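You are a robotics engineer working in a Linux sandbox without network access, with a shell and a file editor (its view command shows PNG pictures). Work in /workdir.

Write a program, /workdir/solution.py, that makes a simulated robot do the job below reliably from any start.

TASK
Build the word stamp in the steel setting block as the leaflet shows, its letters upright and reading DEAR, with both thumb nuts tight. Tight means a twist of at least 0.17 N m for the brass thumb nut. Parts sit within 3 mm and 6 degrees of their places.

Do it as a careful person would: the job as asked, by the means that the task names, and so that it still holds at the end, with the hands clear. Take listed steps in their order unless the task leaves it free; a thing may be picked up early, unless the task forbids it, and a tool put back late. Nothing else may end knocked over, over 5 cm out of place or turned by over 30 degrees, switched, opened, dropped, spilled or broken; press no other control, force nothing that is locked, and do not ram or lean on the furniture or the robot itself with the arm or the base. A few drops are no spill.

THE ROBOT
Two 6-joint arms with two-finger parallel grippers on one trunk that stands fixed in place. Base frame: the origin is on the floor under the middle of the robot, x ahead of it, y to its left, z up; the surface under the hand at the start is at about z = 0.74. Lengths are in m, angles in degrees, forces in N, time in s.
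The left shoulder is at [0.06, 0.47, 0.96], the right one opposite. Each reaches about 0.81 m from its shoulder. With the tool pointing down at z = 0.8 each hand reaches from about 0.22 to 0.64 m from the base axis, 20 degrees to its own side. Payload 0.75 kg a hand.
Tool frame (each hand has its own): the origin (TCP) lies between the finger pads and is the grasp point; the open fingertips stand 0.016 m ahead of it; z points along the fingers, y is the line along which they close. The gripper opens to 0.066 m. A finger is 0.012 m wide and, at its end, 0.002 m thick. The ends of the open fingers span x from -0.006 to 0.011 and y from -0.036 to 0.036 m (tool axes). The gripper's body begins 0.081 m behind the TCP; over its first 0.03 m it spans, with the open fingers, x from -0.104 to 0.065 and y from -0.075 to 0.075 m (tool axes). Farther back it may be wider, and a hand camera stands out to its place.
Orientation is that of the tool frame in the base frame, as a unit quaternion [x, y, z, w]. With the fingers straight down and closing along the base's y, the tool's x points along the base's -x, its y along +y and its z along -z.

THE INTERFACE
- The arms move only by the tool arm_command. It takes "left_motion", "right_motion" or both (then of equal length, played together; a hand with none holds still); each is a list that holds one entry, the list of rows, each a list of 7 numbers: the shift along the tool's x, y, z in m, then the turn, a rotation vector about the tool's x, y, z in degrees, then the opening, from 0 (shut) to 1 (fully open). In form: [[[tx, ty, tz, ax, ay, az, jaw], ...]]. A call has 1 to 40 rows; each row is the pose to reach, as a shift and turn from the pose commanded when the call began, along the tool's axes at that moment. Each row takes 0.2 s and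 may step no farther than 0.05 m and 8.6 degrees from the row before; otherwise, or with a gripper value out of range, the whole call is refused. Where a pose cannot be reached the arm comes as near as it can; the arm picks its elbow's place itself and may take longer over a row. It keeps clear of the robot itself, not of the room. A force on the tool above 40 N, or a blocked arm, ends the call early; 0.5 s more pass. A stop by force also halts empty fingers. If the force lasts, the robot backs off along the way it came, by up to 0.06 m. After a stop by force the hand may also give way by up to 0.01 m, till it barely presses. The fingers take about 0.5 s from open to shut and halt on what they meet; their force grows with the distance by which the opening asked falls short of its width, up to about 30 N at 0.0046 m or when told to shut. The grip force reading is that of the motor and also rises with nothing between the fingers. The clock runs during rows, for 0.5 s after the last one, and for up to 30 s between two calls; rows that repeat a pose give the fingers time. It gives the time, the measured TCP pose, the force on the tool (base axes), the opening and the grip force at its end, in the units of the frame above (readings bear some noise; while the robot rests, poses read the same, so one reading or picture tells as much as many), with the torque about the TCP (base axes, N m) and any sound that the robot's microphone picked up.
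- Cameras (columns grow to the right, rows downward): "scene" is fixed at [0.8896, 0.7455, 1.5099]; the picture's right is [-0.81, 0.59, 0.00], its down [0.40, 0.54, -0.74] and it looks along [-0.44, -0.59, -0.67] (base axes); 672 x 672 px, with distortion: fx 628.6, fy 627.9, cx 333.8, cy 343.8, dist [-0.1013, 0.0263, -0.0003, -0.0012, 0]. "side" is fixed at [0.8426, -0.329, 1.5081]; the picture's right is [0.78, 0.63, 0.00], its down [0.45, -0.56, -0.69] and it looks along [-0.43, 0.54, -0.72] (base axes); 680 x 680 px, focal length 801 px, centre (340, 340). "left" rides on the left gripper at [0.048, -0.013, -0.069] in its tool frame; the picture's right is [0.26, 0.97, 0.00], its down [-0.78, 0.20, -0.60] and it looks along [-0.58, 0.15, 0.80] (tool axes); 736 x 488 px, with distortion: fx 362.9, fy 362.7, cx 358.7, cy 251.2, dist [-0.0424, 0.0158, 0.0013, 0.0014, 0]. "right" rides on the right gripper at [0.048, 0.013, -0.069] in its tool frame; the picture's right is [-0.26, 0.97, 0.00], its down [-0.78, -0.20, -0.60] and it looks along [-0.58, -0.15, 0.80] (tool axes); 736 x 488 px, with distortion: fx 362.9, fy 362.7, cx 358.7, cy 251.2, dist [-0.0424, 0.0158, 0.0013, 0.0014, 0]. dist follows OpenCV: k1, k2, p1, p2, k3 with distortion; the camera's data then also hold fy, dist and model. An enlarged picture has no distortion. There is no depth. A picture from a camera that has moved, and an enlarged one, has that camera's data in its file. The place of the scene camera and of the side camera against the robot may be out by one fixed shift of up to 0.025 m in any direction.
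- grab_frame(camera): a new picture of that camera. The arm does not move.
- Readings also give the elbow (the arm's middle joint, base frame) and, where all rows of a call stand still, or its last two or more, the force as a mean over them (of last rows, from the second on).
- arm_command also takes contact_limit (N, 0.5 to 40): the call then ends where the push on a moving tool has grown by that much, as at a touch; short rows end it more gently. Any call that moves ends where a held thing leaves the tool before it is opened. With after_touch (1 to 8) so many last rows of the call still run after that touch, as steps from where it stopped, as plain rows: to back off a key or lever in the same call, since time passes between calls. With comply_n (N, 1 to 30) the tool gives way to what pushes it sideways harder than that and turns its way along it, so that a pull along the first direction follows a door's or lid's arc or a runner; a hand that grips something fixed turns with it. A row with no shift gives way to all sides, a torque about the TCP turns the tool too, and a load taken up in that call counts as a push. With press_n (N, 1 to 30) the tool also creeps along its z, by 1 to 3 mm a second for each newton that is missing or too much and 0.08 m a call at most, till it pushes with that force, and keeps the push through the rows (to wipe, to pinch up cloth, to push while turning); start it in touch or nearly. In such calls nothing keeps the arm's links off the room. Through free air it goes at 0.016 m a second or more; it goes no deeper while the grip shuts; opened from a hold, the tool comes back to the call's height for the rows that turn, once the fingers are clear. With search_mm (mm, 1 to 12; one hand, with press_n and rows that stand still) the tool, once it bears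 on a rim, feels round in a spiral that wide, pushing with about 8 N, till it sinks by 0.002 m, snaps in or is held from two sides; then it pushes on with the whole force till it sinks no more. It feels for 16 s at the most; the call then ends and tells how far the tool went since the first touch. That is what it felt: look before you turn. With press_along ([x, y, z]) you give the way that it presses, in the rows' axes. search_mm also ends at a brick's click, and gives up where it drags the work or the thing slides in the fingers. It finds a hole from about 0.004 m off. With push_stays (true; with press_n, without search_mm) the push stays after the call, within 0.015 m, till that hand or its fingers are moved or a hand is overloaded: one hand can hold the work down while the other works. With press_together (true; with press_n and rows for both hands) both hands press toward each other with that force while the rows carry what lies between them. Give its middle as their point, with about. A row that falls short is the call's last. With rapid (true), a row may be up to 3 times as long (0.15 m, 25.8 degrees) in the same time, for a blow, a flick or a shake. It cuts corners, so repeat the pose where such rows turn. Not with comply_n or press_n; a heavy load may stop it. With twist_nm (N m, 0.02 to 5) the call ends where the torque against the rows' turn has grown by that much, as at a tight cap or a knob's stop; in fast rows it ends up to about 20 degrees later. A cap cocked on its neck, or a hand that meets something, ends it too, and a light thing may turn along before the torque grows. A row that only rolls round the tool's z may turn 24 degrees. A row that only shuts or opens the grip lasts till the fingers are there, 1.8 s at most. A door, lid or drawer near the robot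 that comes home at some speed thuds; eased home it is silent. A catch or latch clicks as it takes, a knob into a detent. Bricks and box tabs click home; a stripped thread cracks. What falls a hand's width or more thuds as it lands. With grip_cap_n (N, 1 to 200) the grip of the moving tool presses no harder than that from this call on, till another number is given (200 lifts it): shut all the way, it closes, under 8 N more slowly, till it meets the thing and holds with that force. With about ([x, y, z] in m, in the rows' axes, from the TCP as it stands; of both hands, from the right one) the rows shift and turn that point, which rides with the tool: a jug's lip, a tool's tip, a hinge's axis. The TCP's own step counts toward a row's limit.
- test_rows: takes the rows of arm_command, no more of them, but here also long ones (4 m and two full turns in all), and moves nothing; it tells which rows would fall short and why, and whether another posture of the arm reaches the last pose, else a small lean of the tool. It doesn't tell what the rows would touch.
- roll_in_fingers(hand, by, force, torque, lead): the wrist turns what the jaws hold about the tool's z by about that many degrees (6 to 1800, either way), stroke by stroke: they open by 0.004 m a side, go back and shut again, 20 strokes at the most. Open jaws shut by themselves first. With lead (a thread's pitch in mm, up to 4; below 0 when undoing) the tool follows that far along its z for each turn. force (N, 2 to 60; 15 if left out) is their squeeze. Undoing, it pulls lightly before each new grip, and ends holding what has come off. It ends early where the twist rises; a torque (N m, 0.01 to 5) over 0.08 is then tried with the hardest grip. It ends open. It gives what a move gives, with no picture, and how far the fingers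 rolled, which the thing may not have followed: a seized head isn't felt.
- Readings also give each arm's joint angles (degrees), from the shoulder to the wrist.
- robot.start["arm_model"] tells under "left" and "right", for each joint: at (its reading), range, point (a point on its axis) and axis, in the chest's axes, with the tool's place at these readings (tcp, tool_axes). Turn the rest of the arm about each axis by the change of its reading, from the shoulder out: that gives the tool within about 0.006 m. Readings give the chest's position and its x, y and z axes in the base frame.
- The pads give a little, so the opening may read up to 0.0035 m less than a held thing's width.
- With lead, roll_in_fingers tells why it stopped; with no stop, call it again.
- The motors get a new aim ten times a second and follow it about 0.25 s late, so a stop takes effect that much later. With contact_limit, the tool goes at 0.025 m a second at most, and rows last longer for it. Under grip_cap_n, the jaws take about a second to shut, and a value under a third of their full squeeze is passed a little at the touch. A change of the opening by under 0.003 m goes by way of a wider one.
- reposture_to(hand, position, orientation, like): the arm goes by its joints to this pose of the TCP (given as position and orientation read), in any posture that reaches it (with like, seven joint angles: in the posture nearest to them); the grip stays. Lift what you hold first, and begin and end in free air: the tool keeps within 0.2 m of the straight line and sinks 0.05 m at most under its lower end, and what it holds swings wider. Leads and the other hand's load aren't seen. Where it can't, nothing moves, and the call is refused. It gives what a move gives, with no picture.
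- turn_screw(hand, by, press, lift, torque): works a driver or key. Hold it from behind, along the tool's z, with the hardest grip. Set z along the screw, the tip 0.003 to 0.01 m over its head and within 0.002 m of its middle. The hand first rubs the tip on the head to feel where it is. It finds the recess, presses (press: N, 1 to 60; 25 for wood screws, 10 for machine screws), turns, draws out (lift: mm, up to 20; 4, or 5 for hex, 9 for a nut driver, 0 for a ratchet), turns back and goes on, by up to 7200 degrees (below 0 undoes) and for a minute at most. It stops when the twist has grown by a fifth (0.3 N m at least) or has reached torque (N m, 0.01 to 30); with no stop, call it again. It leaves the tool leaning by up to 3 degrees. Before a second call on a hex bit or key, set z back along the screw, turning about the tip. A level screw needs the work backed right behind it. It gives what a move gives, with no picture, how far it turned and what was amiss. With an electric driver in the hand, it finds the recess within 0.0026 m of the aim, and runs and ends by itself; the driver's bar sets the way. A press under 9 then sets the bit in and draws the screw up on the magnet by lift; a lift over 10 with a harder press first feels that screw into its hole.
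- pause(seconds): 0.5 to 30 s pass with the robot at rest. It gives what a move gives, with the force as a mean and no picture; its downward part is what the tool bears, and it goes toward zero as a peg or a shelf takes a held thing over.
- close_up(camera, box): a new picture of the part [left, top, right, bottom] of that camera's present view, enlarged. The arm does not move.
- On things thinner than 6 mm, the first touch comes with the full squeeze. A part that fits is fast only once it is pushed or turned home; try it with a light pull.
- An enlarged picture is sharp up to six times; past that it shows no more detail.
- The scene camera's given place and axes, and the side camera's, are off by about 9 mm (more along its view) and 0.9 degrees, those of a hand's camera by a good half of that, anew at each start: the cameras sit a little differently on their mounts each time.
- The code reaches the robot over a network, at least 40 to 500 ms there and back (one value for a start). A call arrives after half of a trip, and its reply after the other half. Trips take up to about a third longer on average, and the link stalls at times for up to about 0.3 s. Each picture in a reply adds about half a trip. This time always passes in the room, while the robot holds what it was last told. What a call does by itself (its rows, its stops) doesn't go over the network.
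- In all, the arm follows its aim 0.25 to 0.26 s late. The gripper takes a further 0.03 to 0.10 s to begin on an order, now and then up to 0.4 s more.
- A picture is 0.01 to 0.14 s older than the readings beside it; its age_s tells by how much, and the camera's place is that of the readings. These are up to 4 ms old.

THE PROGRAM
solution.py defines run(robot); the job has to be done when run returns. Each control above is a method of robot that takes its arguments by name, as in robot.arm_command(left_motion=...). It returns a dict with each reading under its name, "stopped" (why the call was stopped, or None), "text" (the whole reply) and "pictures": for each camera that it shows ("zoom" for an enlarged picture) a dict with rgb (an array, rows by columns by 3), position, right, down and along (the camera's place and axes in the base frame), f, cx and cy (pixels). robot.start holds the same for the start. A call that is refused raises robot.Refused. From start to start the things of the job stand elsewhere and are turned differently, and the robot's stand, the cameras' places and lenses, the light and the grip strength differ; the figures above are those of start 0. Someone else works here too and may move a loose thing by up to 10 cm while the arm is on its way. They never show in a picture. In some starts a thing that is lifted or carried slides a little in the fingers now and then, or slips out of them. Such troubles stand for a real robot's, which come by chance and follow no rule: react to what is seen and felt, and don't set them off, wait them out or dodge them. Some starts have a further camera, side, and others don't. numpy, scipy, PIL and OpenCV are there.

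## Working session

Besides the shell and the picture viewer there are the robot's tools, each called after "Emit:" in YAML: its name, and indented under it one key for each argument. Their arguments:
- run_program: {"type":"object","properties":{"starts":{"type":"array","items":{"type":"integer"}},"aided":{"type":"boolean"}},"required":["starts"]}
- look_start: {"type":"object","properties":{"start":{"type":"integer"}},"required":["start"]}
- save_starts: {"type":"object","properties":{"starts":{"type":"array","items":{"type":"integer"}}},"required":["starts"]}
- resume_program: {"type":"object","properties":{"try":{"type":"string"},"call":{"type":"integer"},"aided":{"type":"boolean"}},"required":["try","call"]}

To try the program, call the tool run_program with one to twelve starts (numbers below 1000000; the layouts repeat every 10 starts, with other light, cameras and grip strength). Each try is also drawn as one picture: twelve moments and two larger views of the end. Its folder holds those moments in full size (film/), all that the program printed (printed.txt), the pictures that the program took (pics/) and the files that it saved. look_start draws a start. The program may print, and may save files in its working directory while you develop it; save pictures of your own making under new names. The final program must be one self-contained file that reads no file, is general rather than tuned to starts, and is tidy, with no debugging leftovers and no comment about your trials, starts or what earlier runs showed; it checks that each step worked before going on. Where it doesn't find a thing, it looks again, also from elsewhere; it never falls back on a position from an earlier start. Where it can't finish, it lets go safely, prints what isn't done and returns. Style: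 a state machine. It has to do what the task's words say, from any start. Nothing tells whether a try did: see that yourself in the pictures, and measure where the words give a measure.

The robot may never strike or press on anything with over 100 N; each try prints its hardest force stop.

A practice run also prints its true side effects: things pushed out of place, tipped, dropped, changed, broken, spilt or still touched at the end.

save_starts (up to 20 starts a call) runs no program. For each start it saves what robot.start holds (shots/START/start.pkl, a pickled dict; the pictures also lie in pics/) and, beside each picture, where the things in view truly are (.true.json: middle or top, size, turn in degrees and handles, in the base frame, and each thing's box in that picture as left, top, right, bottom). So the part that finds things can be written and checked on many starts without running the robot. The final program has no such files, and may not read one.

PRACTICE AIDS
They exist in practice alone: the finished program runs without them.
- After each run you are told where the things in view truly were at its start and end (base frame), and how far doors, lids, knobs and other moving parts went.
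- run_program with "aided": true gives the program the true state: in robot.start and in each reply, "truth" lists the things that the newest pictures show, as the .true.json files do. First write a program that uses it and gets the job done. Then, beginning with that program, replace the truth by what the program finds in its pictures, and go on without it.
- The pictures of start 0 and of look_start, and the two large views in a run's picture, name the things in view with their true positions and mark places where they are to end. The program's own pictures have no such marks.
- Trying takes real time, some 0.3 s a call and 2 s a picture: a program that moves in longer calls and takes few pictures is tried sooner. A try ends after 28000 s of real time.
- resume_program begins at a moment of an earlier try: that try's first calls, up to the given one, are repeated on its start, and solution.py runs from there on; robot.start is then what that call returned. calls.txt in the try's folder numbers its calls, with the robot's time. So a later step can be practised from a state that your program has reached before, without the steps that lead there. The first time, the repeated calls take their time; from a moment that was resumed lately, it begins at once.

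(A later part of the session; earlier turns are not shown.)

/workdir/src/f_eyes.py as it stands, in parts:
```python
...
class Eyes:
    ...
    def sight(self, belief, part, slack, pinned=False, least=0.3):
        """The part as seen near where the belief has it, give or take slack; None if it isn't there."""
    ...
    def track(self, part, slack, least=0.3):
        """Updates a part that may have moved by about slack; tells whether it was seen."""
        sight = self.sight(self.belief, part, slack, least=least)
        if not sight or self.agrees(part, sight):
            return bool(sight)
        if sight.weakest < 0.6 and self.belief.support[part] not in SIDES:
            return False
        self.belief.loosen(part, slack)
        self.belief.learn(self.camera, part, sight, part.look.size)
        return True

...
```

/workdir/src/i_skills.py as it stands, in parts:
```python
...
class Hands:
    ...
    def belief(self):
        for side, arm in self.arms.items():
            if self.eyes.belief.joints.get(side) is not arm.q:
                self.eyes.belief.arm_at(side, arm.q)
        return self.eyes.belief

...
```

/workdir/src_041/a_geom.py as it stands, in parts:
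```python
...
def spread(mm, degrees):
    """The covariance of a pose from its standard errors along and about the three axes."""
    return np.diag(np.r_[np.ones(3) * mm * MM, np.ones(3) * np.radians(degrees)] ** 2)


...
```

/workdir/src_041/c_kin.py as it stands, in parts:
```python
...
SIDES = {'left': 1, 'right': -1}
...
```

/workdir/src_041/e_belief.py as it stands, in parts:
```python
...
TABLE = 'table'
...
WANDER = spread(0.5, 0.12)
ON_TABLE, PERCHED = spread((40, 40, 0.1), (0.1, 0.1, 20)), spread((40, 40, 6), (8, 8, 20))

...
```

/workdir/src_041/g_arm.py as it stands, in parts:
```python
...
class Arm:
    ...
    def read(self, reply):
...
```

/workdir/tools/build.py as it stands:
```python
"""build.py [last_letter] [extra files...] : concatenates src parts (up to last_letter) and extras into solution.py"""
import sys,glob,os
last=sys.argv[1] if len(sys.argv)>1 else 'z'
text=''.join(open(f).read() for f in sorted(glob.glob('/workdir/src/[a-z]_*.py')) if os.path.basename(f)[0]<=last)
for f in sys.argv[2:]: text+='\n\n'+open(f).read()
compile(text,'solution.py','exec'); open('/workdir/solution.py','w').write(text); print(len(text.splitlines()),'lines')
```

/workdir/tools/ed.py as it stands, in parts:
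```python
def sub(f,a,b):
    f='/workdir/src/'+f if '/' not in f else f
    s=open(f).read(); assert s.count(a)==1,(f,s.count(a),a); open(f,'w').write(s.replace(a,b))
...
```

```bash
cd /workdir; python - <<'E'
exec(open('tools/ed.py').read())
sub('src/f_eyes.py',"if sight.weakest < 0.6 and self.belief.support[part] not in SIDES:","if sight.weakest < 0.6 and self.belief.support[part] == TABLE:")
sub('src/e_belief.py',"spread((40, 40, 6), (8, 8, 20))","spread((40, 40, 6), (12, 12, 20))")
E
cat exp/t_fake.py | head -60; time python exp/t_fake.py 3 | tail -20
```

```text
"""kinematic dry run: a fake robot that moves perfectly and a fake vision that knows the truth"""
exec(open('/workdir/tools/dev.py').read())
s=int(sys.argv[1]); T=layout(s)
if len(T)<10: T.append(truepose(.39,.6,-90))
class Fake:
    class Refused(Exception): pass
    def __init__(f):
        f.start=pickle.load(open(f'/workdir/shots/{s}/start.pkl','rb')); f.aim={k:toolof(f.start,k) for k in SIDES}; f.jaw={k:.066 for k in SIDES}; f.n=0; f.t=0; f.torque=0
        f.mount={k:inv(f.aim[k])@Picture(f.start['pictures'][k]).given for k in SIDES}
    def tool(f,k):
        q=joints_for(SIDES[k],f.aim[k]); return tool_at(SIDES[k],2*q-held_up(SIDES[k],q))
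    def reply(f):
        r={'stopped':None,'text':'','clock':f.t}; f.n+=1
        for k in SIDES:
            t=f.tool(k); r.update({k+'_orientation':Rotation.from_matrix(t[:3,:3]).as_quat(),k+'_position':t[:3,3],k+'_gripper_width':f.jaw[k],k+'_ft_force':np.zeros(3),k+'_wrist_torque':-f.torque*t[:3,2],k+'_gripper_force':0})
        return r
    def arm_command(f,left_motion=None,right_motion=None,**o):
        k='left' if left_motion else 'right'; rows=(left_motion or right_motion)[0]; assert 1<=len(rows)<=40,len(rows)
        P=[np.eye(4)]+[pose_of(np.r_[r[:3],np.radians(r[3:6])]) for r in rows]
        for a,b in zip(P,P[1:]):
            d=S6(inv(a)@b); ang=np.linalg.norm(d[3:]); assert np.linalg.norm(d[:3])<50 and (ang<8.6 or (ang<24 and np.linalg.norm(d[:3])<2 and np.hypot(*d[3:5])<2)),d
        f.aim[k]=f.aim[k]@P[-1]; f.jaw[k]=max(rows[-1][6]*.066,J.move.hold.width-.001 if J.move and rows[-1][6]==0 else 0); f.t+=.5+.2*len(rows)
        f.torque=.3*(J.move is not None and J.move.part in J.nuts and rows[-1][6]==0 and J.belief.support[J.move.part]==J.frame and J.hands.height(J.move)<0)
        return f.reply()
    def reposture_to(f,hand,position,orientation,like): f.aim[hand]=pose(Rotation.from_quat(orientation).as_matrix(),position); f.t+=1.5; return f.reply()
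    def grab_frame(f,camera):
        d=dict(f.start['pictures'][camera]); c=f.tool(camera)@f.mount[camera]; d.update(position=c[:3,3],right=c[:3,0],down=c[:3,1],along=c[:3,2]); f.t+=.5; return {'pictures':{camera:d}}
def _find(e,part,*a,**k): e.belief.seat(part,TABLE,shift(z=-.74)@T[e.parts.index(part)],spread(.1,.1)); return True
Eyes.find=_find; Eyes.track=Eyes.confirm=Eyes.gauge_fingers=lambda *a,**k:True; Eyes.map_table=lambda e:e.bare.fill(True)
F=Fake(); J=Job(F); t0=time.time()
for n in('pick','draw','set_down','screw'):
    def w(f,n):
        def g(j):
            m=j.move; print('  ',n,m.part,m.side,'lean %.0f'%angle_between(m.hold.tool[:3,2],-UP),*([j.way*1e3] if n=='draw' else []),'t%.0f'%F.t); return f(j)
        return g
    if n!='pick' or '-v' in sys.argv: setattr(Job,n,w(getattr(Job,n),n))
_p=print
def print(*a):
    if not str(a[0]).startswith('The ') or 'not' in a[0]: _p(*a)
J.run(); _p('layout',s,'calls',F.n,'sim %.0f cpu %.0f'%(F.t,time.time()-t0),'stretch %.0f'%(stud_stretch(J.hands.room(),J.belief.place(J.block))*1e3),'drawn',J.drawn*1e3)
   draw frame left lean 10 [-28.52  28.05   0.  ] t60
   set_down letter D right lean 0 t102
   set_down first nut right lean 1 t402
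   screw first nut left lean 1 t476
   set_down second nut right lean 1 t587
   screw second nut left lean 1 t668
   screw first nut left lean 1 t784
   screw second nut left lean 1 t839
layout 3 calls 413 sim 879 cpu 38 stretch 587 drawn [-26.47  27.35   0.  ]
real	0m40.468s
user	0m39.606s
sys	0m0.397s
```

```bash
cd /workdir; cp -r src src_042; python tools/build.py z tools/devlog.py
```

```text
2265 lines
```

Emit:
run_program:
  starts: [134,135,136,137,138,139,140,141,142,143,144,145]

```text
start 134: the program ran to its end; ended at 1337 s after 641 calls; force stops 0; side effects: none; picture: runs/042_start134/film.png
truly, at the start (base frame, m): steel setting block middle [0.497, 0.081, 0.748], turned -88.0 degrees; letter frame middle [0.393, 0.024, 0.765], turned -94.0 degrees; letter block middle [0.516, -0.073, 0.756], turned 40.0 degrees; letter block middle [0.369, 0.183, 0.756], turned 25.0 degrees; letter block middle [0.292, 0.137, 0.756], turned -59.0 degrees; letter block middle [0.374, 0.137, 0.756], turned 114.0 degrees; red stamp handle middle [0.312, 0.034, 0.768], turned 63.0 degrees; brass thumb nut middle [0.327, -0.171, 0.747], turned 82.0 degrees; brass thumb nut middle [0.459, -0.1, 0.747], turned 84.0 degrees; white end cap middle [0.315, -0.215, 0.75], turned 90.0 degrees; teal cipher disc middle [0.39, -0.205, 0.746], turned 12.0 degrees; steel knurled nut middle [0.312, -0.29, 0.747], turned 90.0 degrees; red cipher disc middle [0.39, -0.285, 0.746], turned -176.0 degrees; yellow cipher disc middle [0.47, -0.205, 0.746], turned 137.0 degrees; used-up tape core middle [0.545, 0.22, 0.749], turned 90.0 degrees; purple cipher disc middle [0.47, -0.285, 0.746], turned -82.0 degrees
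truly, at the end (base frame, m): steel setting block middle [0.473, 0.104, 0.748], turned -90.0 degrees; letter frame middle [0.473, 0.104, 0.775], turned -90.0 degrees; letter block middle [0.473, 0.136, 0.763], turned -90.0 degrees; letter block middle [0.473, 0.115, 0.763], turned -90.0 degrees; letter block middle [0.473, 0.094, 0.763], turned -91.0 degrees; letter block middle [0.473, 0.072, 0.763], turned -90.0 degrees; red stamp handle middle [0.473, 0.104, 0.807], turned 90.0 degrees; brass thumb nut middle [0.473, 0.05, 0.795], turned 98.0 degrees; brass thumb nut middle [0.473, 0.158, 0.795], turned 63.0 degrees; stamp leaflet middle [0.378, 0.504, 0.873], turned -91.0 degrees; steel knurled nut middle [0.312, -0.29, 0.747], turned 90.0 degrees; maple bridge middle [0.33, -0.405, 0.745], turned -87.0 degrees; white end cap middle [0.315, -0.215, 0.75], turned 90.0 degrees; red cipher disc middle [0.39, -0.285, 0.746], turned -176.0 degrees; green iron foot middle [0.435, -0.405, 0.81], turned -90.0 degrees; teal cipher disc middle [0.39, -0.205, 0.746], turned 12.0 degrees
truly, parts that move: ink pad lid turns from 0 (shut) to 178 (open) degrees: 178 at the start, 178 to 178 on the way, 178 at the end
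The frame is put in place.
The letter D is put in place.
The letter E is put in place.
The letter A is put in place.
The letter R is put in place.
The handle is put in place.
pick: the first nut is not where it was
The first nut is put in place.
The first nut is run down.
The second nut is put in place.
The second nut is made snug.
The first nut is tightened.
screw: the setting block is not where it was
The second nut is tightened.

start 135: the program ran to its end; ended at 1381 s after 660 calls; force stops 0; side effects: none; picture: runs/042_start135/film.png
truly, at the start (base frame, m): steel setting block middle [0.463, 0.152, 0.748], turned -91.0 degrees; letter frame middle [0.363, 0.138, 0.765], turned -86.0 degrees; letter block middle [0.407, -0.083, 0.756], turned 69.0 degrees; letter block middle [0.296, 0.093, 0.756], turned 25.0 degrees; letter block middle [0.427, 0.283, 0.756], turned 115.0 degrees; letter block middle [0.39, 0.24, 0.756], turned 1.0 degrees; red stamp handle middle [0.302, -0.036, 0.768], turned -97.0 degrees; brass thumb nut middle [0.461, 0.028, 0.747], turned -142.0 degrees; brass thumb nut middle [0.367, -0.006, 0.747], turned -155.0 degrees; white end cap middle [0.315, -0.165, 0.75], turned 90.0 degrees; teal cipher disc middle [0.39, -0.155, 0.746], turned 12.0 degrees; steel knurled nut middle [0.312, -0.24, 0.747], turned 90.0 degrees; red cipher disc middle [0.39, -0.235, 0.746], turned -176.0 degrees; yellow cipher disc middle [0.47, -0.155, 0.746], turned 137.0 degrees; purple cipher disc middle [0.47, -0.235, 0.746], turned -82.0 degrees; maple bridge middle [0.33, -0.355, 0.745], turned -87.0 degrees
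truly, at the end (base frame, m): steel setting block middle [0.464, 0.151, 0.748], turned -92.0 degrees; letter frame middle [0.464, 0.151, 0.775], turned -92.0 degrees; letter block middle [0.466, 0.183, 0.763], turned -92.0 degrees; letter block middle [0.465, 0.162, 0.763], turned -92.0 degrees; letter block middle [0.464, 0.14, 0.763], turned -92.0 degrees; letter block middle [0.463, 0.119, 0.763], turned -92.0 degrees; red stamp handle middle [0.464, 0.151, 0.807], turned -92.0 degrees; brass thumb nut middle [0.466, 0.205, 0.795], turned -179.0 degrees; brass thumb nut middle [0.462, 0.097, 0.796], turned -169.0 degrees; maple bridge middle [0.33, -0.355, 0.745], turned -87.0 degrees; steel knurled nut middle [0.312, -0.24, 0.747], turned 90.0 degrees; stamp leaflet middle [0.381, 0.551, 0.873], turned -92.0 degrees; green iron foot middle [0.435, -0.355, 0.81], turned -90.0 degrees; red cipher disc middle [0.39, -0.235, 0.746], turned -176.0 degrees; brass post middle [0.472, -0.491, 0.799], turned 90.0 degrees; white end cap middle [0.315, -0.165, 0.75], turned 90.0 degrees
truly, parts that move: ink pad lid turns from 0 (shut) to 178 (open) degrees: 178 at the start, 178 to 178 on the way, 178 at the end
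The frame is put in place.
The letter D is put in place.
The letter E is put in place.
The letter A is put in place.
The letter R is put in place.
The handle is put in place.
The first nut is put in place.
screw: the fingers do not come to rest round the first nut
The first nut is run down.
The second nut is put in place.
screw: the fingers do not come to rest round the second nut
screw: the fingers do not come to rest round the second nut
screw: the fingers do not come to rest round the second nut
screw: the fingers do not come to rest round the second nut
screw: the fingers do not come to rest round the second nut
The second nut is made snug.
screw: the fingers do not come to rest round the first nut
Not done: the first nut is not tightened.
Not done: the second nut is not tightened.

start 136: the program ran to its end; ended at 1192 s after 595 calls; force stops 0; side effects: none; picture: runs/042_start136/film.png
truly, at the start (base frame, m): steel setting block middle [0.474, 0.08, 0.748], turned -65.0 degrees; letter frame middle [0.367, 0.163, 0.765], turned -89.0 degrees; letter block middle [0.318, -0.09, 0.756], turned 80.0 degrees; letter block middle [0.312, 0.153, 0.756], turned -144.0 degrees; letter block middle [0.311, 0.249, 0.756], turned -99.0 degrees; letter block middle [0.501, 0.249, 0.756], turned -115.0 degrees; red stamp handle middle [0.292, 0.038, 0.768], turned -107.0 degrees; brass thumb nut middle [0.368, -0.029, 0.747], turned 172.0 degrees; brass thumb nut middle [0.318, -0.164, 0.747], turned -78.0 degrees; white end cap middle [0.315, -0.215, 0.75], turned 90.0 degrees; teal cipher disc middle [0.39, -0.205, 0.746], turned 12.0 degrees; yellow cipher disc middle [0.47, -0.205, 0.746], turned 137.0 degrees; steel knurled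 nut middle [0.312, -0.29, 0.747], turned 90.0 degrees; red cipher disc middle [0.39, -0.285, 0.746], turned -176.0 degrees; stamp leaflet middle [0.387, 0.502, 0.873], turned -90.0 degrees; used-up tape core middle [0.545, 0.22, 0.749], turned 90.0 degrees
truly, at the end (base frame, m): steel setting block middle [0.446, 0.105, 0.748], turned -66.0 degrees; letter frame middle [0.446, 0.105, 0.775], turned -66.0 degrees; letter block middle [0.432, 0.134, 0.763], turned -66.0 degrees; letter block middle [0.441, 0.114, 0.763], turned -66.0 degrees; letter block middle [0.45, 0.095, 0.763], turned -66.0 degrees; letter block middle [0.459, 0.075, 0.763], turned -66.0 degrees; red stamp handle middle [0.445, 0.105, 0.807], turned -66.0 degrees; brass thumb nut middle [0.468, 0.055, 0.795], turned 139.0 degrees; brass thumb nut middle [0.424, 0.154, 0.795], turned -11.0 degrees; stamp leaflet middle [0.387, 0.502, 0.873], turned -90.0 degrees; steel knurled nut middle [0.312, -0.29, 0.747], turned 90.0 degrees; maple bridge middle [0.33, -0.405, 0.745], turned -87.0 degrees; white end cap middle [0.315, -0.215, 0.75], turned 90.0 degrees; red cipher disc middle [0.39, -0.285, 0.746], turned -176.0 degrees; green iron foot middle [0.435, -0.405, 0.81], turned -90.0 degrees; teal cipher disc middle [0.39, -0.205, 0.746], turned 12.0 degrees
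truly, parts that move: ink pad lid turns from 0 (shut) to 178 (open) degrees: 178 at the start, 178 to 178 on the way, 178 at the end
The frame is put in place.
The letter D is put in place.
The letter E is put in place.
The letter A is put in place.
The letter R is put in place.
The handle is put in place.
The first nut is put in place.
The first nut is run down.
The second nut is put in place.
screw: the fingers do not come to rest round the second nut
The second nut is made snug.
The first nut is tightened.
The second nut is tightened.

start 137: the program ran to its end; ended at 1625 s after 692 calls; force stops 0; side effects: none; picture: runs/042_start137/film.png
truly, at the start (base frame, m): steel setting block middle [0.484, 0.0, 0.748], turned 73.0 degrees; letter frame middle [0.376, -0.013, 0.765], turned -85.0 degrees; letter block middle [0.367, -0.132, 0.756], turned 178.0 degrees; letter block middle [0.457, 0.168, 0.756], turned -2.0 degrees; letter block middle [0.357, 0.22, 0.756], turned 70.0 degrees; letter block middle [0.32, 0.022, 0.756], turned -90.0 degrees; red stamp handle middle [0.298, 0.152, 0.768], turned 98.0 degrees; brass thumb nut middle [0.374, 0.097, 0.747], turned -16.0 degrees; brass thumb nut middle [0.293, -0.093, 0.747], turned 112.0 degrees; white end cap middle [0.315, -0.215, 0.75], turned 90.0 degrees; teal cipher disc middle [0.39, -0.205, 0.746], turned 12.0 degrees; yellow cipher disc middle [0.47, -0.205, 0.746], turned 137.0 degrees; steel knurled nut middle [0.312, -0.29, 0.747], turned 90.0 degrees; red cipher disc middle [0.39, -0.285, 0.746], turned -176.0 degrees; purple cipher disc middle [0.47, -0.285, 0.746], turned -82.0 degrees; pencil middle [0.621, -0.04, 0.827], turned 91.0 degrees
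truly, at the end (base frame, m): steel setting block middle [0.453, 0.017, 0.748], turned 74.0 degrees; letter frame middle [0.453, 0.018, 0.775], turned -106.0 degrees; letter block middle [0.462, 0.049, 0.763], turned -106.0 degrees; letter block middle [0.456, 0.028, 0.763], turned -106.0 degrees; letter block middle [0.45, 0.008, 0.763], turned -106.0 degrees; letter block middle [0.444, -0.013, 0.763], turned -106.0 degrees; red stamp handle middle [0.453, 0.018, 0.807], turned -106.0 degrees; brass thumb nut middle [0.468, 0.07, 0.795], turned -140.0 degrees; brass thumb nut middle [0.438, -0.034, 0.795], turned -24.0 degrees; stamp leaflet middle [0.379, 0.492, 0.873], turned -93.0 degrees; steel knurled nut middle [0.312, -0.29, 0.747], turned 90.0 degrees; maple bridge middle [0.33, -0.405, 0.745], turned -87.0 degrees; white end cap middle [0.315, -0.215, 0.75], turned 90.0 degrees; red cipher disc middle [0.39, -0.285, 0.746], turned -176.0 degrees; green iron foot middle [0.435, -0.405, 0.81], turned -90.0 degrees; teal cipher disc middle [0.39, -0.205, 0.746], turned 12.0 degrees
truly, parts that move: ink pad lid turns from 0 (shut) to 178 (open) degrees: 178 at the start, 178 to 178 on the way, 178 at the end
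The frame is put in place.
The letter D is put in place.
The letter E is put in place.
The letter A is put in place.
The letter R is put in place.
The handle did not go in.
The handle is put in place.
The first nut is put in place.
screw: the fingers do not come to rest round the first nut
screw: the fingers do not come to rest round the first nut
screw: the fingers do not come to rest round the first nut
The first nut is run down.
The second nut is put in place.
The second nut is made snug.
The first nut is tightened.
The second nut is tightened.

start 138: the program ran to its end; ended at 1561 s after 672 calls; force stops 0; side effects: none; picture: runs/042_start138/film.png
truly, at the start (base frame, m): steel setting block middle [0.426, 0.14, 0.748], turned -123.0 degrees; letter frame middle [0.292, -0.003, 0.765], turned -77.0 degrees; letter block middle [0.395, 0.329, 0.756], turned 22.0 degrees; letter block middle [0.503, 0.303, 0.756], turned -89.0 degrees; letter block middle [0.32, 0.335, 0.756], turned -1.0 degrees; letter block middle [0.418, 0.258, 0.756], turned 48.0 degrees; red stamp handle middle [0.299, 0.215, 0.768], turned -84.0 degrees; brass thumb nut middle [0.412, 0.015, 0.747], turned -77.0 degrees; brass thumb nut middle [0.517, -0.003, 0.747], turned 36.0 degrees; stamp leaflet middle [0.367, 0.595, 0.873], turned -91.0 degrees; white end cap middle [0.315, -0.115, 0.75], turned 90.0 degrees; teal cipher disc middle [0.39, -0.105, 0.746], turned 12.0 degrees; used-up tape core middle [0.545, 0.32, 0.749], turned 90.0 degrees; steel knurled nut middle [0.312, -0.19, 0.747], turned 90.0 degrees; yellow cipher disc middle [0.47, -0.105, 0.746], turned 137.0 degrees; ink pad lid middle [0.571, 0.41, 0.743], turned to 178.0 degrees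 (shut 0.0, open 178.0)
truly, at the end (base frame, m): steel setting block middle [0.425, 0.141, 0.748], turned -124.0 degrees; letter frame middle [0.425, 0.14, 0.775], turned -124.0 degrees; letter block middle [0.443, 0.167, 0.763], turned -124.0 degrees; letter block middle [0.431, 0.149, 0.763], turned -124.0 degrees; letter block middle [0.419, 0.132, 0.763], turned -124.0 degrees; letter block middle [0.407, 0.114, 0.763], turned -124.0 degrees; red stamp handle middle [0.425, 0.141, 0.807], turned -124.0 degrees; brass thumb nut middle [0.455, 0.185, 0.795], turned -114.0 degrees; brass thumb nut middle [0.394, 0.096, 0.795], turned 126.0 degrees; maple bridge middle [0.33, -0.305, 0.745], turned -87.0 degrees; brass post middle [0.472, -0.441, 0.799], turned 90.0 degrees; steel knurled nut middle [0.312, -0.19, 0.747], turned 90.0 degrees; green iron foot middle [0.435, -0.305, 0.81], turned -90.0 degrees; white cipher disc middle [0.39, -0.455, 0.746], turned -129.0 degrees; brass post middle [0.472, -0.489, 0.799], turned 90.0 degrees; stamp leaflet middle [0.367, 0.595, 0.873], turned -91.0 degrees
truly, parts that move: ink pad lid turns from 0 (shut) to 178 (open) degrees: 178 at the start, 178 to 178 on the way, 178 at the end
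The frame is put in place.
The letter D is put in place.
The letter E is put in place.
The letter A is put in place.
The letter R is put in place.
The handle is put in place.
pick: the first nut is not where it was
The first nut is put in place.
screw: the fingers do not come to rest round the first nut
The first nut is run down.
The second nut is put in place.
The second nut is made snug.
The first nut is tightened.
The second nut is tightened.

start 139: the program ran to its end; ended at 1749 s after 708 calls; force stops 0; side effects: none; picture: runs/042_start139/film.png
truly, at the start (base frame, m): steel setting block middle [0.455, 0.17, 0.748], turned -90.0 degrees; letter frame middle [0.369, 0.102, 0.765], turned -89.0 degrees; letter block middle [0.516, 0.213, 0.756], turned -138.0 degrees; letter block middle [0.376, 0.332, 0.756], turned 151.0 degrees; letter block middle [0.418, 0.019, 0.756], turned -170.0 degrees; letter block middle [0.492, 0.293, 0.756], turned 28.0 degrees; red stamp handle middle [0.307, 0.214, 0.768], turned -98.0 degrees; brass thumb nut middle [0.383, -0.03, 0.747], turned 19.0 degrees; brass thumb nut middle [0.489, 0.012, 0.747], turned -103.0 degrees; white end cap middle [0.315, -0.115, 0.75], turned 90.0 degrees; teal cipher disc middle [0.39, -0.105, 0.746], turned 12.0 degrees; steel knurled nut middle [0.312, -0.19, 0.747], turned 90.0 degrees; used-up tape core middle [0.545, 0.32, 0.749], turned 90.0 degrees; red cipher disc middle [0.39, -0.185, 0.746], turned -176.0 degrees; yellow cipher disc middle [0.47, -0.105, 0.746], turned 137.0 degrees; ink pad lid middle [0.571, 0.41, 0.743], turned to 178.0 degrees (shut 0.0, open 178.0)
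truly, at the end (base frame, m): steel setting block middle [0.454, 0.17, 0.748], turned -90.0 degrees; letter frame middle [0.454, 0.169, 0.775], turned -90.0 degrees; letter block middle [0.454, 0.202, 0.763], turned -90.0 degrees; letter block middle [0.454, 0.18, 0.763], turned -90.0 degrees; letter block middle [0.454, 0.159, 0.763], turned -90.0 degrees; letter block middle [0.454, 0.137, 0.763], turned -90.0 degrees; red stamp handle middle [0.454, 0.17, 0.807], turned -90.0 degrees; brass thumb nut middle [0.454, 0.115, 0.796], turned 56.0 degrees; brass thumb nut middle [0.454, 0.224, 0.795], turned -116.0 degrees; maple bridge middle [0.33, -0.305, 0.745], turned -87.0 degrees; brass post middle [0.472, -0.441, 0.799], turned 90.0 degrees; green iron foot middle [0.435, -0.305, 0.81], turned -90.0 degrees; steel knurled nut middle [0.312, -0.19, 0.747], turned 90.0 degrees; white cipher disc middle [0.39, -0.455, 0.746], turned -129.0 degrees; brass post middle [0.472, -0.489, 0.799], turned 90.0 degrees; stamp leaflet middle [0.367, 0.587, 0.873], turned -94.0 degrees
truly, parts that move: ink pad lid turns from 0 (shut) to 178 (open) degrees: 178 at the start, 178 to 178 on the way, 178 at the end
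The frame did not go in.
The frame did not go in.
The frame is put in place.
The letter D is put in place.
The letter E is put in place.
The letter A is put in place.
The letter R is put in place.
The handle is put in place.
pick: the first nut is not where it was
The first nut is put in place.
screw: the fingers do not come to rest round the first nut
screw: the fingers do not come to rest round the first nut
The first nut is run down.
The second nut is put in place.
screw: the fingers do not come to rest round the second nut
The second nut is made snug.
The first nut is tightened.
The second nut is tightened.

start 140: the program ran to its end; ended at 1571 s after 731 calls; force stops 0; side effects: none; picture: runs/042_start140/film.png
truly, at the start (base frame, m): steel setting block middle [0.481, 0.105, 0.748], turned -102.0 degrees; letter frame middle [0.368, 0.099, 0.765], turned 87.0 degrees; letter block middle [0.478, 0.227, 0.756], turned -171.0 degrees; letter block middle [0.331, -0.166, 0.756], turned -86.0 degrees; letter block middle [0.314, 0.216, 0.756], turned 6.0 degrees; letter block middle [0.297, -0.02, 0.756], turned -150.0 degrees; red stamp handle middle [0.493, -0.062, 0.768], turned 17.0 degrees; brass thumb nut middle [0.442, -0.136, 0.747], turned -88.0 degrees; brass thumb nut middle [0.289, 0.085, 0.747], turned -176.0 degrees; stamp leaflet middle [0.39, 0.479, 0.873], turned -90.0 degrees; used-up tape core middle [0.545, 0.22, 0.749], turned 90.0 degrees; white end cap middle [0.315, -0.215, 0.75], turned 90.0 degrees; ink pad lid middle [0.571, 0.31, 0.743], turned to 178.0 degrees (shut 0.0, open 178.0); teal cipher disc middle [0.39, -0.205, 0.746], turned 12.0 degrees; paste tub middle [0.58, 0.43, 0.755], turned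 90.0 degrees; glue stick cap middle [0.535, 0.59, 0.822], turned 100.0 degrees
truly, at the end (base frame, m): steel setting block middle [0.47, 0.114, 0.748], turned -102.0 degrees; letter frame middle [0.47, 0.114, 0.775], turned 77.0 degrees; letter block middle [0.477, 0.145, 0.763], turned -103.0 degrees; letter block middle [0.473, 0.125, 0.763], turned -103.0 degrees; letter block middle [0.468, 0.104, 0.763], turned -103.0 degrees; letter block middle [0.463, 0.083, 0.763], turned -102.0 degrees; red stamp handle middle [0.47, 0.114, 0.807], turned 77.0 degrees; brass thumb nut middle [0.482, 0.167, 0.795], turned 1.0 degrees; brass thumb nut middle [0.459, 0.062, 0.796], turned -35.0 degrees; stamp leaflet middle [0.39, 0.479, 0.873], turned -90.0 degrees; steel knurled nut middle [0.312, -0.29, 0.747], turned 90.0 degrees; maple bridge middle [0.33, -0.405, 0.745], turned -87.0 degrees; white end cap middle [0.315, -0.215, 0.75], turned 90.0 degrees; red cipher disc middle [0.39, -0.285, 0.746], turned -176.0 degrees; green iron foot middle [0.435, -0.405, 0.81], turned -90.0 degrees; teal cipher disc middle [0.39, -0.205, 0.746], turned 12.0 degrees
truly, parts that move: ink pad lid turns from 0 (shut) to 178 (open) degrees: 178 at the start, 178 to 178 on the way, 178 at the end
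insert: the setting block is not where it was
insert: the setting block is not where it was
insert: the setting block is not where it was
The frame is put in place.
The letter D is put in place.
The letter E is put in place.
The letter A is put in place.
The letter R is put in place.
pick: the handle is not where it was
The handle is put in place.
The first nut is put in place.
The first nut is run down.
The second nut is put in place.
The second nut is made snug.
The first nut is tightened.
The second nut is tightened.

start 141: the program ran to its end; ended at 1499 s after 677 calls; force stops 0; side effects: none; picture: runs/042_start141/film.png
truly, at the start (base frame, m): steel setting block middle [0.456, 0.107, 0.748], turned -94.0 degrees; letter frame middle [0.28, -0.066, 0.765], turned -71.0 degrees; letter block middle [0.45, -0.036, 0.756], turned 113.0 degrees; letter block middle [0.439, 0.238, 0.756], turned -27.0 degrees; letter block middle [0.49, 0.248, 0.756], turned -174.0 degrees; letter block middle [0.44, 0.286, 0.756], turned -19.0 degrees; red stamp handle middle [0.308, 0.11, 0.768], turned -100.0 degrees; brass thumb nut middle [0.319, 0.267, 0.747], turned -33.0 degrees; brass thumb nut middle [0.372, 0.214, 0.747], turned -50.0 degrees; white end cap middle [0.315, -0.165, 0.75], turned 90.0 degrees; teal cipher disc middle [0.39, -0.155, 0.746], turned 12.0 degrees; yellow cipher disc middle [0.47, -0.155, 0.746], turned 137.0 degrees; steel knurled nut middle [0.312, -0.24, 0.747], turned 90.0 degrees; red cipher disc middle [0.39, -0.235, 0.746], turned -176.0 degrees; purple cipher disc middle [0.47, -0.235, 0.746], turned -82.0 degrees; pencil middle [0.621, 0.011, 0.827], turned 91.0 degrees
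truly, at the end (base frame, m): steel setting block middle [0.445, 0.113, 0.748], turned -93.0 degrees; letter frame middle [0.446, 0.113, 0.775], turned -94.0 degrees; letter block middle [0.447, 0.145, 0.763], turned -94.0 degrees; letter block middle [0.446, 0.124, 0.763], turned -94.0 degrees; letter block middle [0.445, 0.102, 0.763], turned -94.0 degrees; letter block middle [0.443, 0.081, 0.763], turned -94.0 degrees; red stamp handle middle [0.445, 0.113, 0.807], turned 86.0 degrees; brass thumb nut middle [0.449, 0.167, 0.795], turned -30.0 degrees; brass thumb nut middle [0.442, 0.059, 0.795], turned -150.0 degrees; maple bridge middle [0.33, -0.355, 0.745], turned -87.0 degrees; steel knurled nut middle [0.312, -0.24, 0.747], turned 90.0 degrees; stamp leaflet middle [0.378, 0.535, 0.873], turned -88.0 degrees; green iron foot middle [0.435, -0.355, 0.81], turned -90.0 degrees; red cipher disc middle [0.39, -0.235, 0.746], turned -176.0 degrees; brass post middle [0.472, -0.491, 0.799], turned 90.0 degrees; white end cap middle [0.315, -0.165, 0.75], turned 90.0 degrees
truly, parts that move: ink pad lid turns from 0 (shut) to 178 (open) degrees: 178 at the start, 178 to 178 on the way, 178 at the end
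The frame is put in place.
The letter D is put in place.
The letter E is put in place.
The letter A is put in place.
The letter R is put in place.
pick: the handle is not where it was
insert: the left arm was stopped: stopped in row 9 (left hand): the held thing left the tool; the commanded pose is now the measured one
The handle is put in place.
The first nut is put in place.
The first nut is run down.
insert: the hand was pushed off the second nut
The second nut is put in place.
screw: the fingers do not come to rest round the second nut
The second nut is put in place.
The second nut is made snug.
The first nut is tightened.
The second nut is tightened.

start 142: the program ran to its end; ended at 1892 s after 774 calls; force stops 0; side effects: none; picture: runs/042_start142/film.png
truly, at the start (base frame, m): steel setting block middle [0.479, 0.066, 0.748], turned -94.0 degrees; letter frame middle [0.399, 0.099, 0.765], turned -82.0 degrees; letter block middle [0.457, -0.047, 0.756], turned -80.0 degrees; letter block middle [0.48, 0.241, 0.756], turned 49.0 degrees; letter block middle [0.394, 0.221, 0.756], turned 143.0 degrees; letter block middle [0.457, 0.192, 0.756], turned 176.0 degrees; red stamp handle middle [0.315, 0.123, 0.768], turned -101.0 degrees; brass thumb nut middle [0.394, -0.058, 0.747], turned -11.0 degrees; brass thumb nut middle [0.388, -0.124, 0.747], turned -10.0 degrees; teal cipher disc middle [0.39, -0.205, 0.746], turned 12.0 degrees; white end cap middle [0.315, -0.215, 0.75], turned 90.0 degrees; yellow cipher disc middle [0.47, -0.205, 0.746], turned 137.0 degrees; red cipher disc middle [0.39, -0.285, 0.746], turned -176.0 degrees; steel knurled nut middle [0.312, -0.29, 0.747], turned 90.0 degrees; purple cipher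 disc middle [0.47, -0.285, 0.746], turned -82.0 degrees; pencil middle [0.621, -0.04, 0.827], turned 91.0 degrees
truly, at the end (base frame, m): steel setting block middle [0.452, 0.09, 0.748], turned -96.0 degrees; letter frame middle [0.452, 0.09, 0.775], turned -97.0 degrees; letter block middle [0.456, 0.122, 0.763], turned -96.0 degrees; letter block middle [0.453, 0.101, 0.763], turned -96.0 degrees; letter block middle [0.451, 0.079, 0.763], turned -97.0 degrees; letter block middle [0.448, 0.058, 0.763], turned -97.0 degrees; red stamp handle middle [0.452, 0.09, 0.807], turned -96.0 degrees; brass thumb nut middle [0.458, 0.144, 0.795], turned -72.0 degrees; brass thumb nut middle [0.446, 0.036, 0.795], turned 84.0 degrees; stamp leaflet middle [0.367, 0.493, 0.873], turned -88.0 degrees; steel knurled nut middle [0.312, -0.29, 0.747], turned 90.0 degrees; maple bridge middle [0.33, -0.405, 0.745], turned -87.0 degrees; white end cap middle [0.315, -0.215, 0.75], turned 90.0 degrees; red cipher disc middle [0.39, -0.285, 0.746], turned -176.0 degrees; green iron foot middle [0.435, -0.405, 0.81], turned -90.0 degrees; teal cipher disc middle [0.39, -0.205, 0.746], turned 12.0 degrees
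truly, parts that move: ink pad lid turns from 0 (shut) to 178 (open) degrees: 178 at the start, 178 to 178 on the way, 178 at the end
The frame is put in place.
The letter D is put in place.
The letter E is put in place.
The letter A is put in place.
The letter R is put in place.
The handle is put in place.
The first nut is put in place.
The first nut is run down.
The second nut is put in place.
screw: the fingers do not come to rest round the second nut
screw: the fingers do not come to rest round the second nut
The second nut is made snug.
screw: the fingers do not come to rest round the first nut
The first nut is tightened.
The second nut is tightened.

start 143: the program ran to its end; ended at 1296 s after 605 calls; force stops 0; side effects: none; picture: runs/042_start143/film.png
truly, at the start (base frame, m): steel setting block middle [0.485, 0.052, 0.748], turned -107.0 degrees; letter frame middle [0.391, 0.09, 0.765], turned -86.0 degrees; letter block middle [0.406, -0.097, 0.756], turned 71.0 degrees; letter block middle [0.438, 0.228, 0.756], turned -71.0 degrees; letter block middle [0.301, 0.188, 0.756], turned -160.0 degrees; letter block middle [0.491, 0.183, 0.756], turned 106.0 degrees; red stamp handle middle [0.309, 0.091, 0.768], turned 79.0 degrees; brass thumb nut middle [0.356, -0.07, 0.747], turned 106.0 degrees; brass thumb nut middle [0.351, -0.132, 0.747], turned 167.0 degrees; used-up tape core middle [0.545, 0.22, 0.749], turned 90.0 degrees; stamp leaflet middle [0.387, 0.502, 0.873], turned -90.0 degrees; white end cap middle [0.315, -0.215, 0.75], turned 90.0 degrees; ink pad lid middle [0.571, 0.31, 0.743], turned to 178.0 degrees (shut 0.0, open 178.0); teal cipher disc middle [0.39, -0.205, 0.746], turned 12.0 degrees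; tape spool middle [0.617, 0.061, 0.784], turned 160.0 degrees; tape roll middle [0.621, 0.06, 0.783], turned 160.0 degrees
truly, at the end (base frame, m): steel setting block middle [0.462, 0.022, 0.748], turned -108.0 degrees; letter frame middle [0.462, 0.022, 0.775], turned -108.0 degrees; letter block middle [0.472, 0.053, 0.763], turned -108.0 degrees; letter block middle [0.466, 0.032, 0.763], turned -109.0 degrees; letter block middle [0.459, 0.012, 0.763], turned -109.0 degrees; letter block middle [0.452, -0.009, 0.763], turned -109.0 degrees; red stamp handle middle [0.462, 0.022, 0.807], turned 72.0 degrees; brass thumb nut middle [0.48, 0.073, 0.795], turned -96.0 degrees; brass thumb nut middle [0.445, -0.029, 0.795], turned -90.0 degrees; steel knurled nut middle [0.312, -0.29, 0.747], turned 90.0 degrees; stamp leaflet middle [0.387, 0.502, 0.873], turned -90.0 degrees; maple bridge middle [0.33, -0.405, 0.745], turned -87.0 degrees; white end cap middle [0.315, -0.215, 0.75], turned 90.0 degrees; red cipher disc middle [0.39, -0.285, 0.746], turned -176.0 degrees; green iron foot middle [0.435, -0.405, 0.81], turned -90.0 degrees; teal cipher disc middle [0.39, -0.205, 0.746], turned 12.0 degrees
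truly, parts that move: ink pad lid turns from 0 (shut) to 178 (open) degrees: 178 at the start, 178 to 178 on the way, 178 at the end
The frame is put in place.
The letter D did not go in.
The letter D is put in place.
The letter E is put in place.
The letter A is put in place.
The letter R is put in place.
The handle is put in place.
The first nut is put in place.
The first nut is run down.
The second nut is put in place.
The second nut is made snug.
The first nut is tightened.
The second nut is tightened.

start 144: the program ran to its end; ended at 1234 s after 632 calls; force stops 0; side effects: none; picture: runs/042_start144/film.png
truly, at the start (base frame, m): steel setting block middle [0.497, 0.081, 0.748], turned -88.0 degrees; letter frame middle [0.393, 0.024, 0.765], turned -94.0 degrees; letter block middle [0.516, -0.073, 0.756], turned 40.0 degrees; letter block middle [0.369, 0.183, 0.756], turned 25.0 degrees; letter block middle [0.292, 0.137, 0.756], turned -59.0 degrees; letter block middle [0.374, 0.137, 0.756], turned 114.0 degrees; red stamp handle middle [0.312, 0.034, 0.768], turned 63.0 degrees; brass thumb nut middle [0.327, -0.171, 0.747], turned 82.0 degrees; brass thumb nut middle [0.459, -0.1, 0.747], turned 84.0 degrees; white end cap middle [0.315, -0.215, 0.75], turned 90.0 degrees; teal cipher disc middle [0.39, -0.205, 0.746], turned 12.0 degrees; steel knurled nut middle [0.312, -0.29, 0.747], turned 90.0 degrees; yellow cipher disc middle [0.47, -0.205, 0.746], turned 137.0 degrees; red cipher disc middle [0.39, -0.285, 0.746], turned -176.0 degrees; pencil middle [0.621, -0.04, 0.827], turned 91.0 degrees; colored pencil middle [0.621, -0.023, 0.827], turned 89.0 degrees
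truly, at the end (base frame, m): steel setting block middle [0.471, 0.103, 0.748], turned -89.0 degrees; letter frame middle [0.471, 0.102, 0.775], turned -89.0 degrees; letter block middle [0.47, 0.135, 0.763], turned -89.0 degrees; letter block middle [0.47, 0.113, 0.763], turned -89.0 degrees; letter block middle [0.471, 0.092, 0.763], turned -89.0 degrees; letter block middle [0.471, 0.07, 0.763], turned -89.0 degrees; red stamp handle middle [0.471, 0.103, 0.807], turned 91.0 degrees; brass thumb nut middle [0.472, 0.048, 0.795], turned 104.0 degrees; brass thumb nut middle [0.47, 0.156, 0.795], turned 58.0 degrees; stamp leaflet middle [0.378, 0.504, 0.873], turned -91.0 degrees; steel knurled nut middle [0.312, -0.29, 0.747], turned 90.0 degrees; maple bridge middle [0.33, -0.405, 0.745], turned -87.0 degrees; white end cap middle [0.315, -0.215, 0.75], turned 90.0 degrees; red cipher disc middle [0.39, -0.285, 0.746], turned -176.0 degrees; green iron foot middle [0.435, -0.405, 0.81], turned -90.0 degrees; teal cipher disc middle [0.39, -0.205, 0.746], turned 12.0 degrees
truly, parts that move: ink pad lid turns from 0 (shut) to 178 (open) degrees: 178 at the start, 178 to 178 on the way, 178 at the end
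The frame is put in place.
The letter D is put in place.
The letter E is put in place.
The letter A is put in place.
The letter R is put in place.
The handle is put in place.
The first nut is put in place.
The first nut is run down.
The second nut is put in place.
The second nut is made snug.
The first nut is tightened.
The second nut is tightened.

start 145: the program ran to its end; ended at 1349 s after 641 calls; force stops 0; side effects: none; picture: runs/042_start145/film.png
truly, at the start (base frame, m): steel setting block middle [0.463, 0.152, 0.748], turned -91.0 degrees; letter frame middle [0.363, 0.138, 0.765], turned -86.0 degrees; letter block middle [0.407, -0.083, 0.756], turned 69.0 degrees; letter block middle [0.296, 0.093, 0.756], turned 25.0 degrees; letter block middle [0.427, 0.283, 0.756], turned 115.0 degrees; letter block middle [0.39, 0.24, 0.756], turned 1.0 degrees; red stamp handle middle [0.302, -0.036, 0.768], turned -97.0 degrees; brass thumb nut middle [0.461, 0.028, 0.747], turned -142.0 degrees; brass thumb nut middle [0.367, -0.006, 0.747], turned -155.0 degrees; white end cap middle [0.315, -0.165, 0.75], turned 90.0 degrees; teal cipher disc middle [0.39, -0.155, 0.746], turned 12.0 degrees; steel knurled nut middle [0.312, -0.24, 0.747], turned 90.0 degrees; yellow cipher disc middle [0.47, -0.155, 0.746], turned 137.0 degrees; red cipher disc middle [0.39, -0.235, 0.746], turned -176.0 degrees; purple cipher disc middle [0.47, -0.235, 0.746], turned -82.0 degrees; pencil middle [0.621, 0.01, 0.827], turned 91.0 degrees
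truly, at the end (base frame, m): steel setting block middle [0.465, 0.151, 0.748], turned -92.0 degrees; letter frame middle [0.465, 0.151, 0.775], turned -92.0 degrees; letter block middle [0.466, 0.183, 0.763], turned -93.0 degrees; letter block middle [0.465, 0.162, 0.763], turned -92.0 degrees; letter block middle [0.464, 0.14, 0.763], turned -92.0 degrees; letter block middle [0.463, 0.119, 0.763], turned -92.0 degrees; red stamp handle middle [0.464, 0.151, 0.807], turned -92.0 degrees; brass thumb nut middle [0.467, 0.205, 0.795], turned -51.0 degrees; brass thumb nut middle [0.462, 0.097, 0.795], turned -84.0 degrees; maple bridge middle [0.33, -0.355, 0.745], turned -87.0 degrees; steel knurled nut middle [0.312, -0.24, 0.747], turned 90.0 degrees; stamp leaflet middle [0.381, 0.551, 0.873], turned -92.0 degrees; green iron foot middle [0.435, -0.355, 0.81], turned -90.0 degrees; red cipher disc middle [0.39, -0.235, 0.746], turned -176.0 degrees; brass post middle [0.472, -0.491, 0.799], turned 90.0 degrees; white end cap middle [0.315, -0.165, 0.75], turned 90.0 degrees
truly, parts that move: ink pad lid turns from 0 (shut) to 178 (open) degrees: 178 at the start, 178 to 178 on the way, 178 at the end
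The frame is put in place.
The letter D is put in place.
The letter E is put in place.
The letter A is put in place.
The letter R is put in place.
The handle is put in place.
The first nut is put in place.
The first nut is run down.
The second nut is put in place.
screw: the fingers do not come to rest round the second nut
screw: the fingers do not come to rest round the second nut
The second nut is made snug.
screw: the fingers do not come to rest round the first nut
The first nut is tightened.
The second nut is tightened.
```

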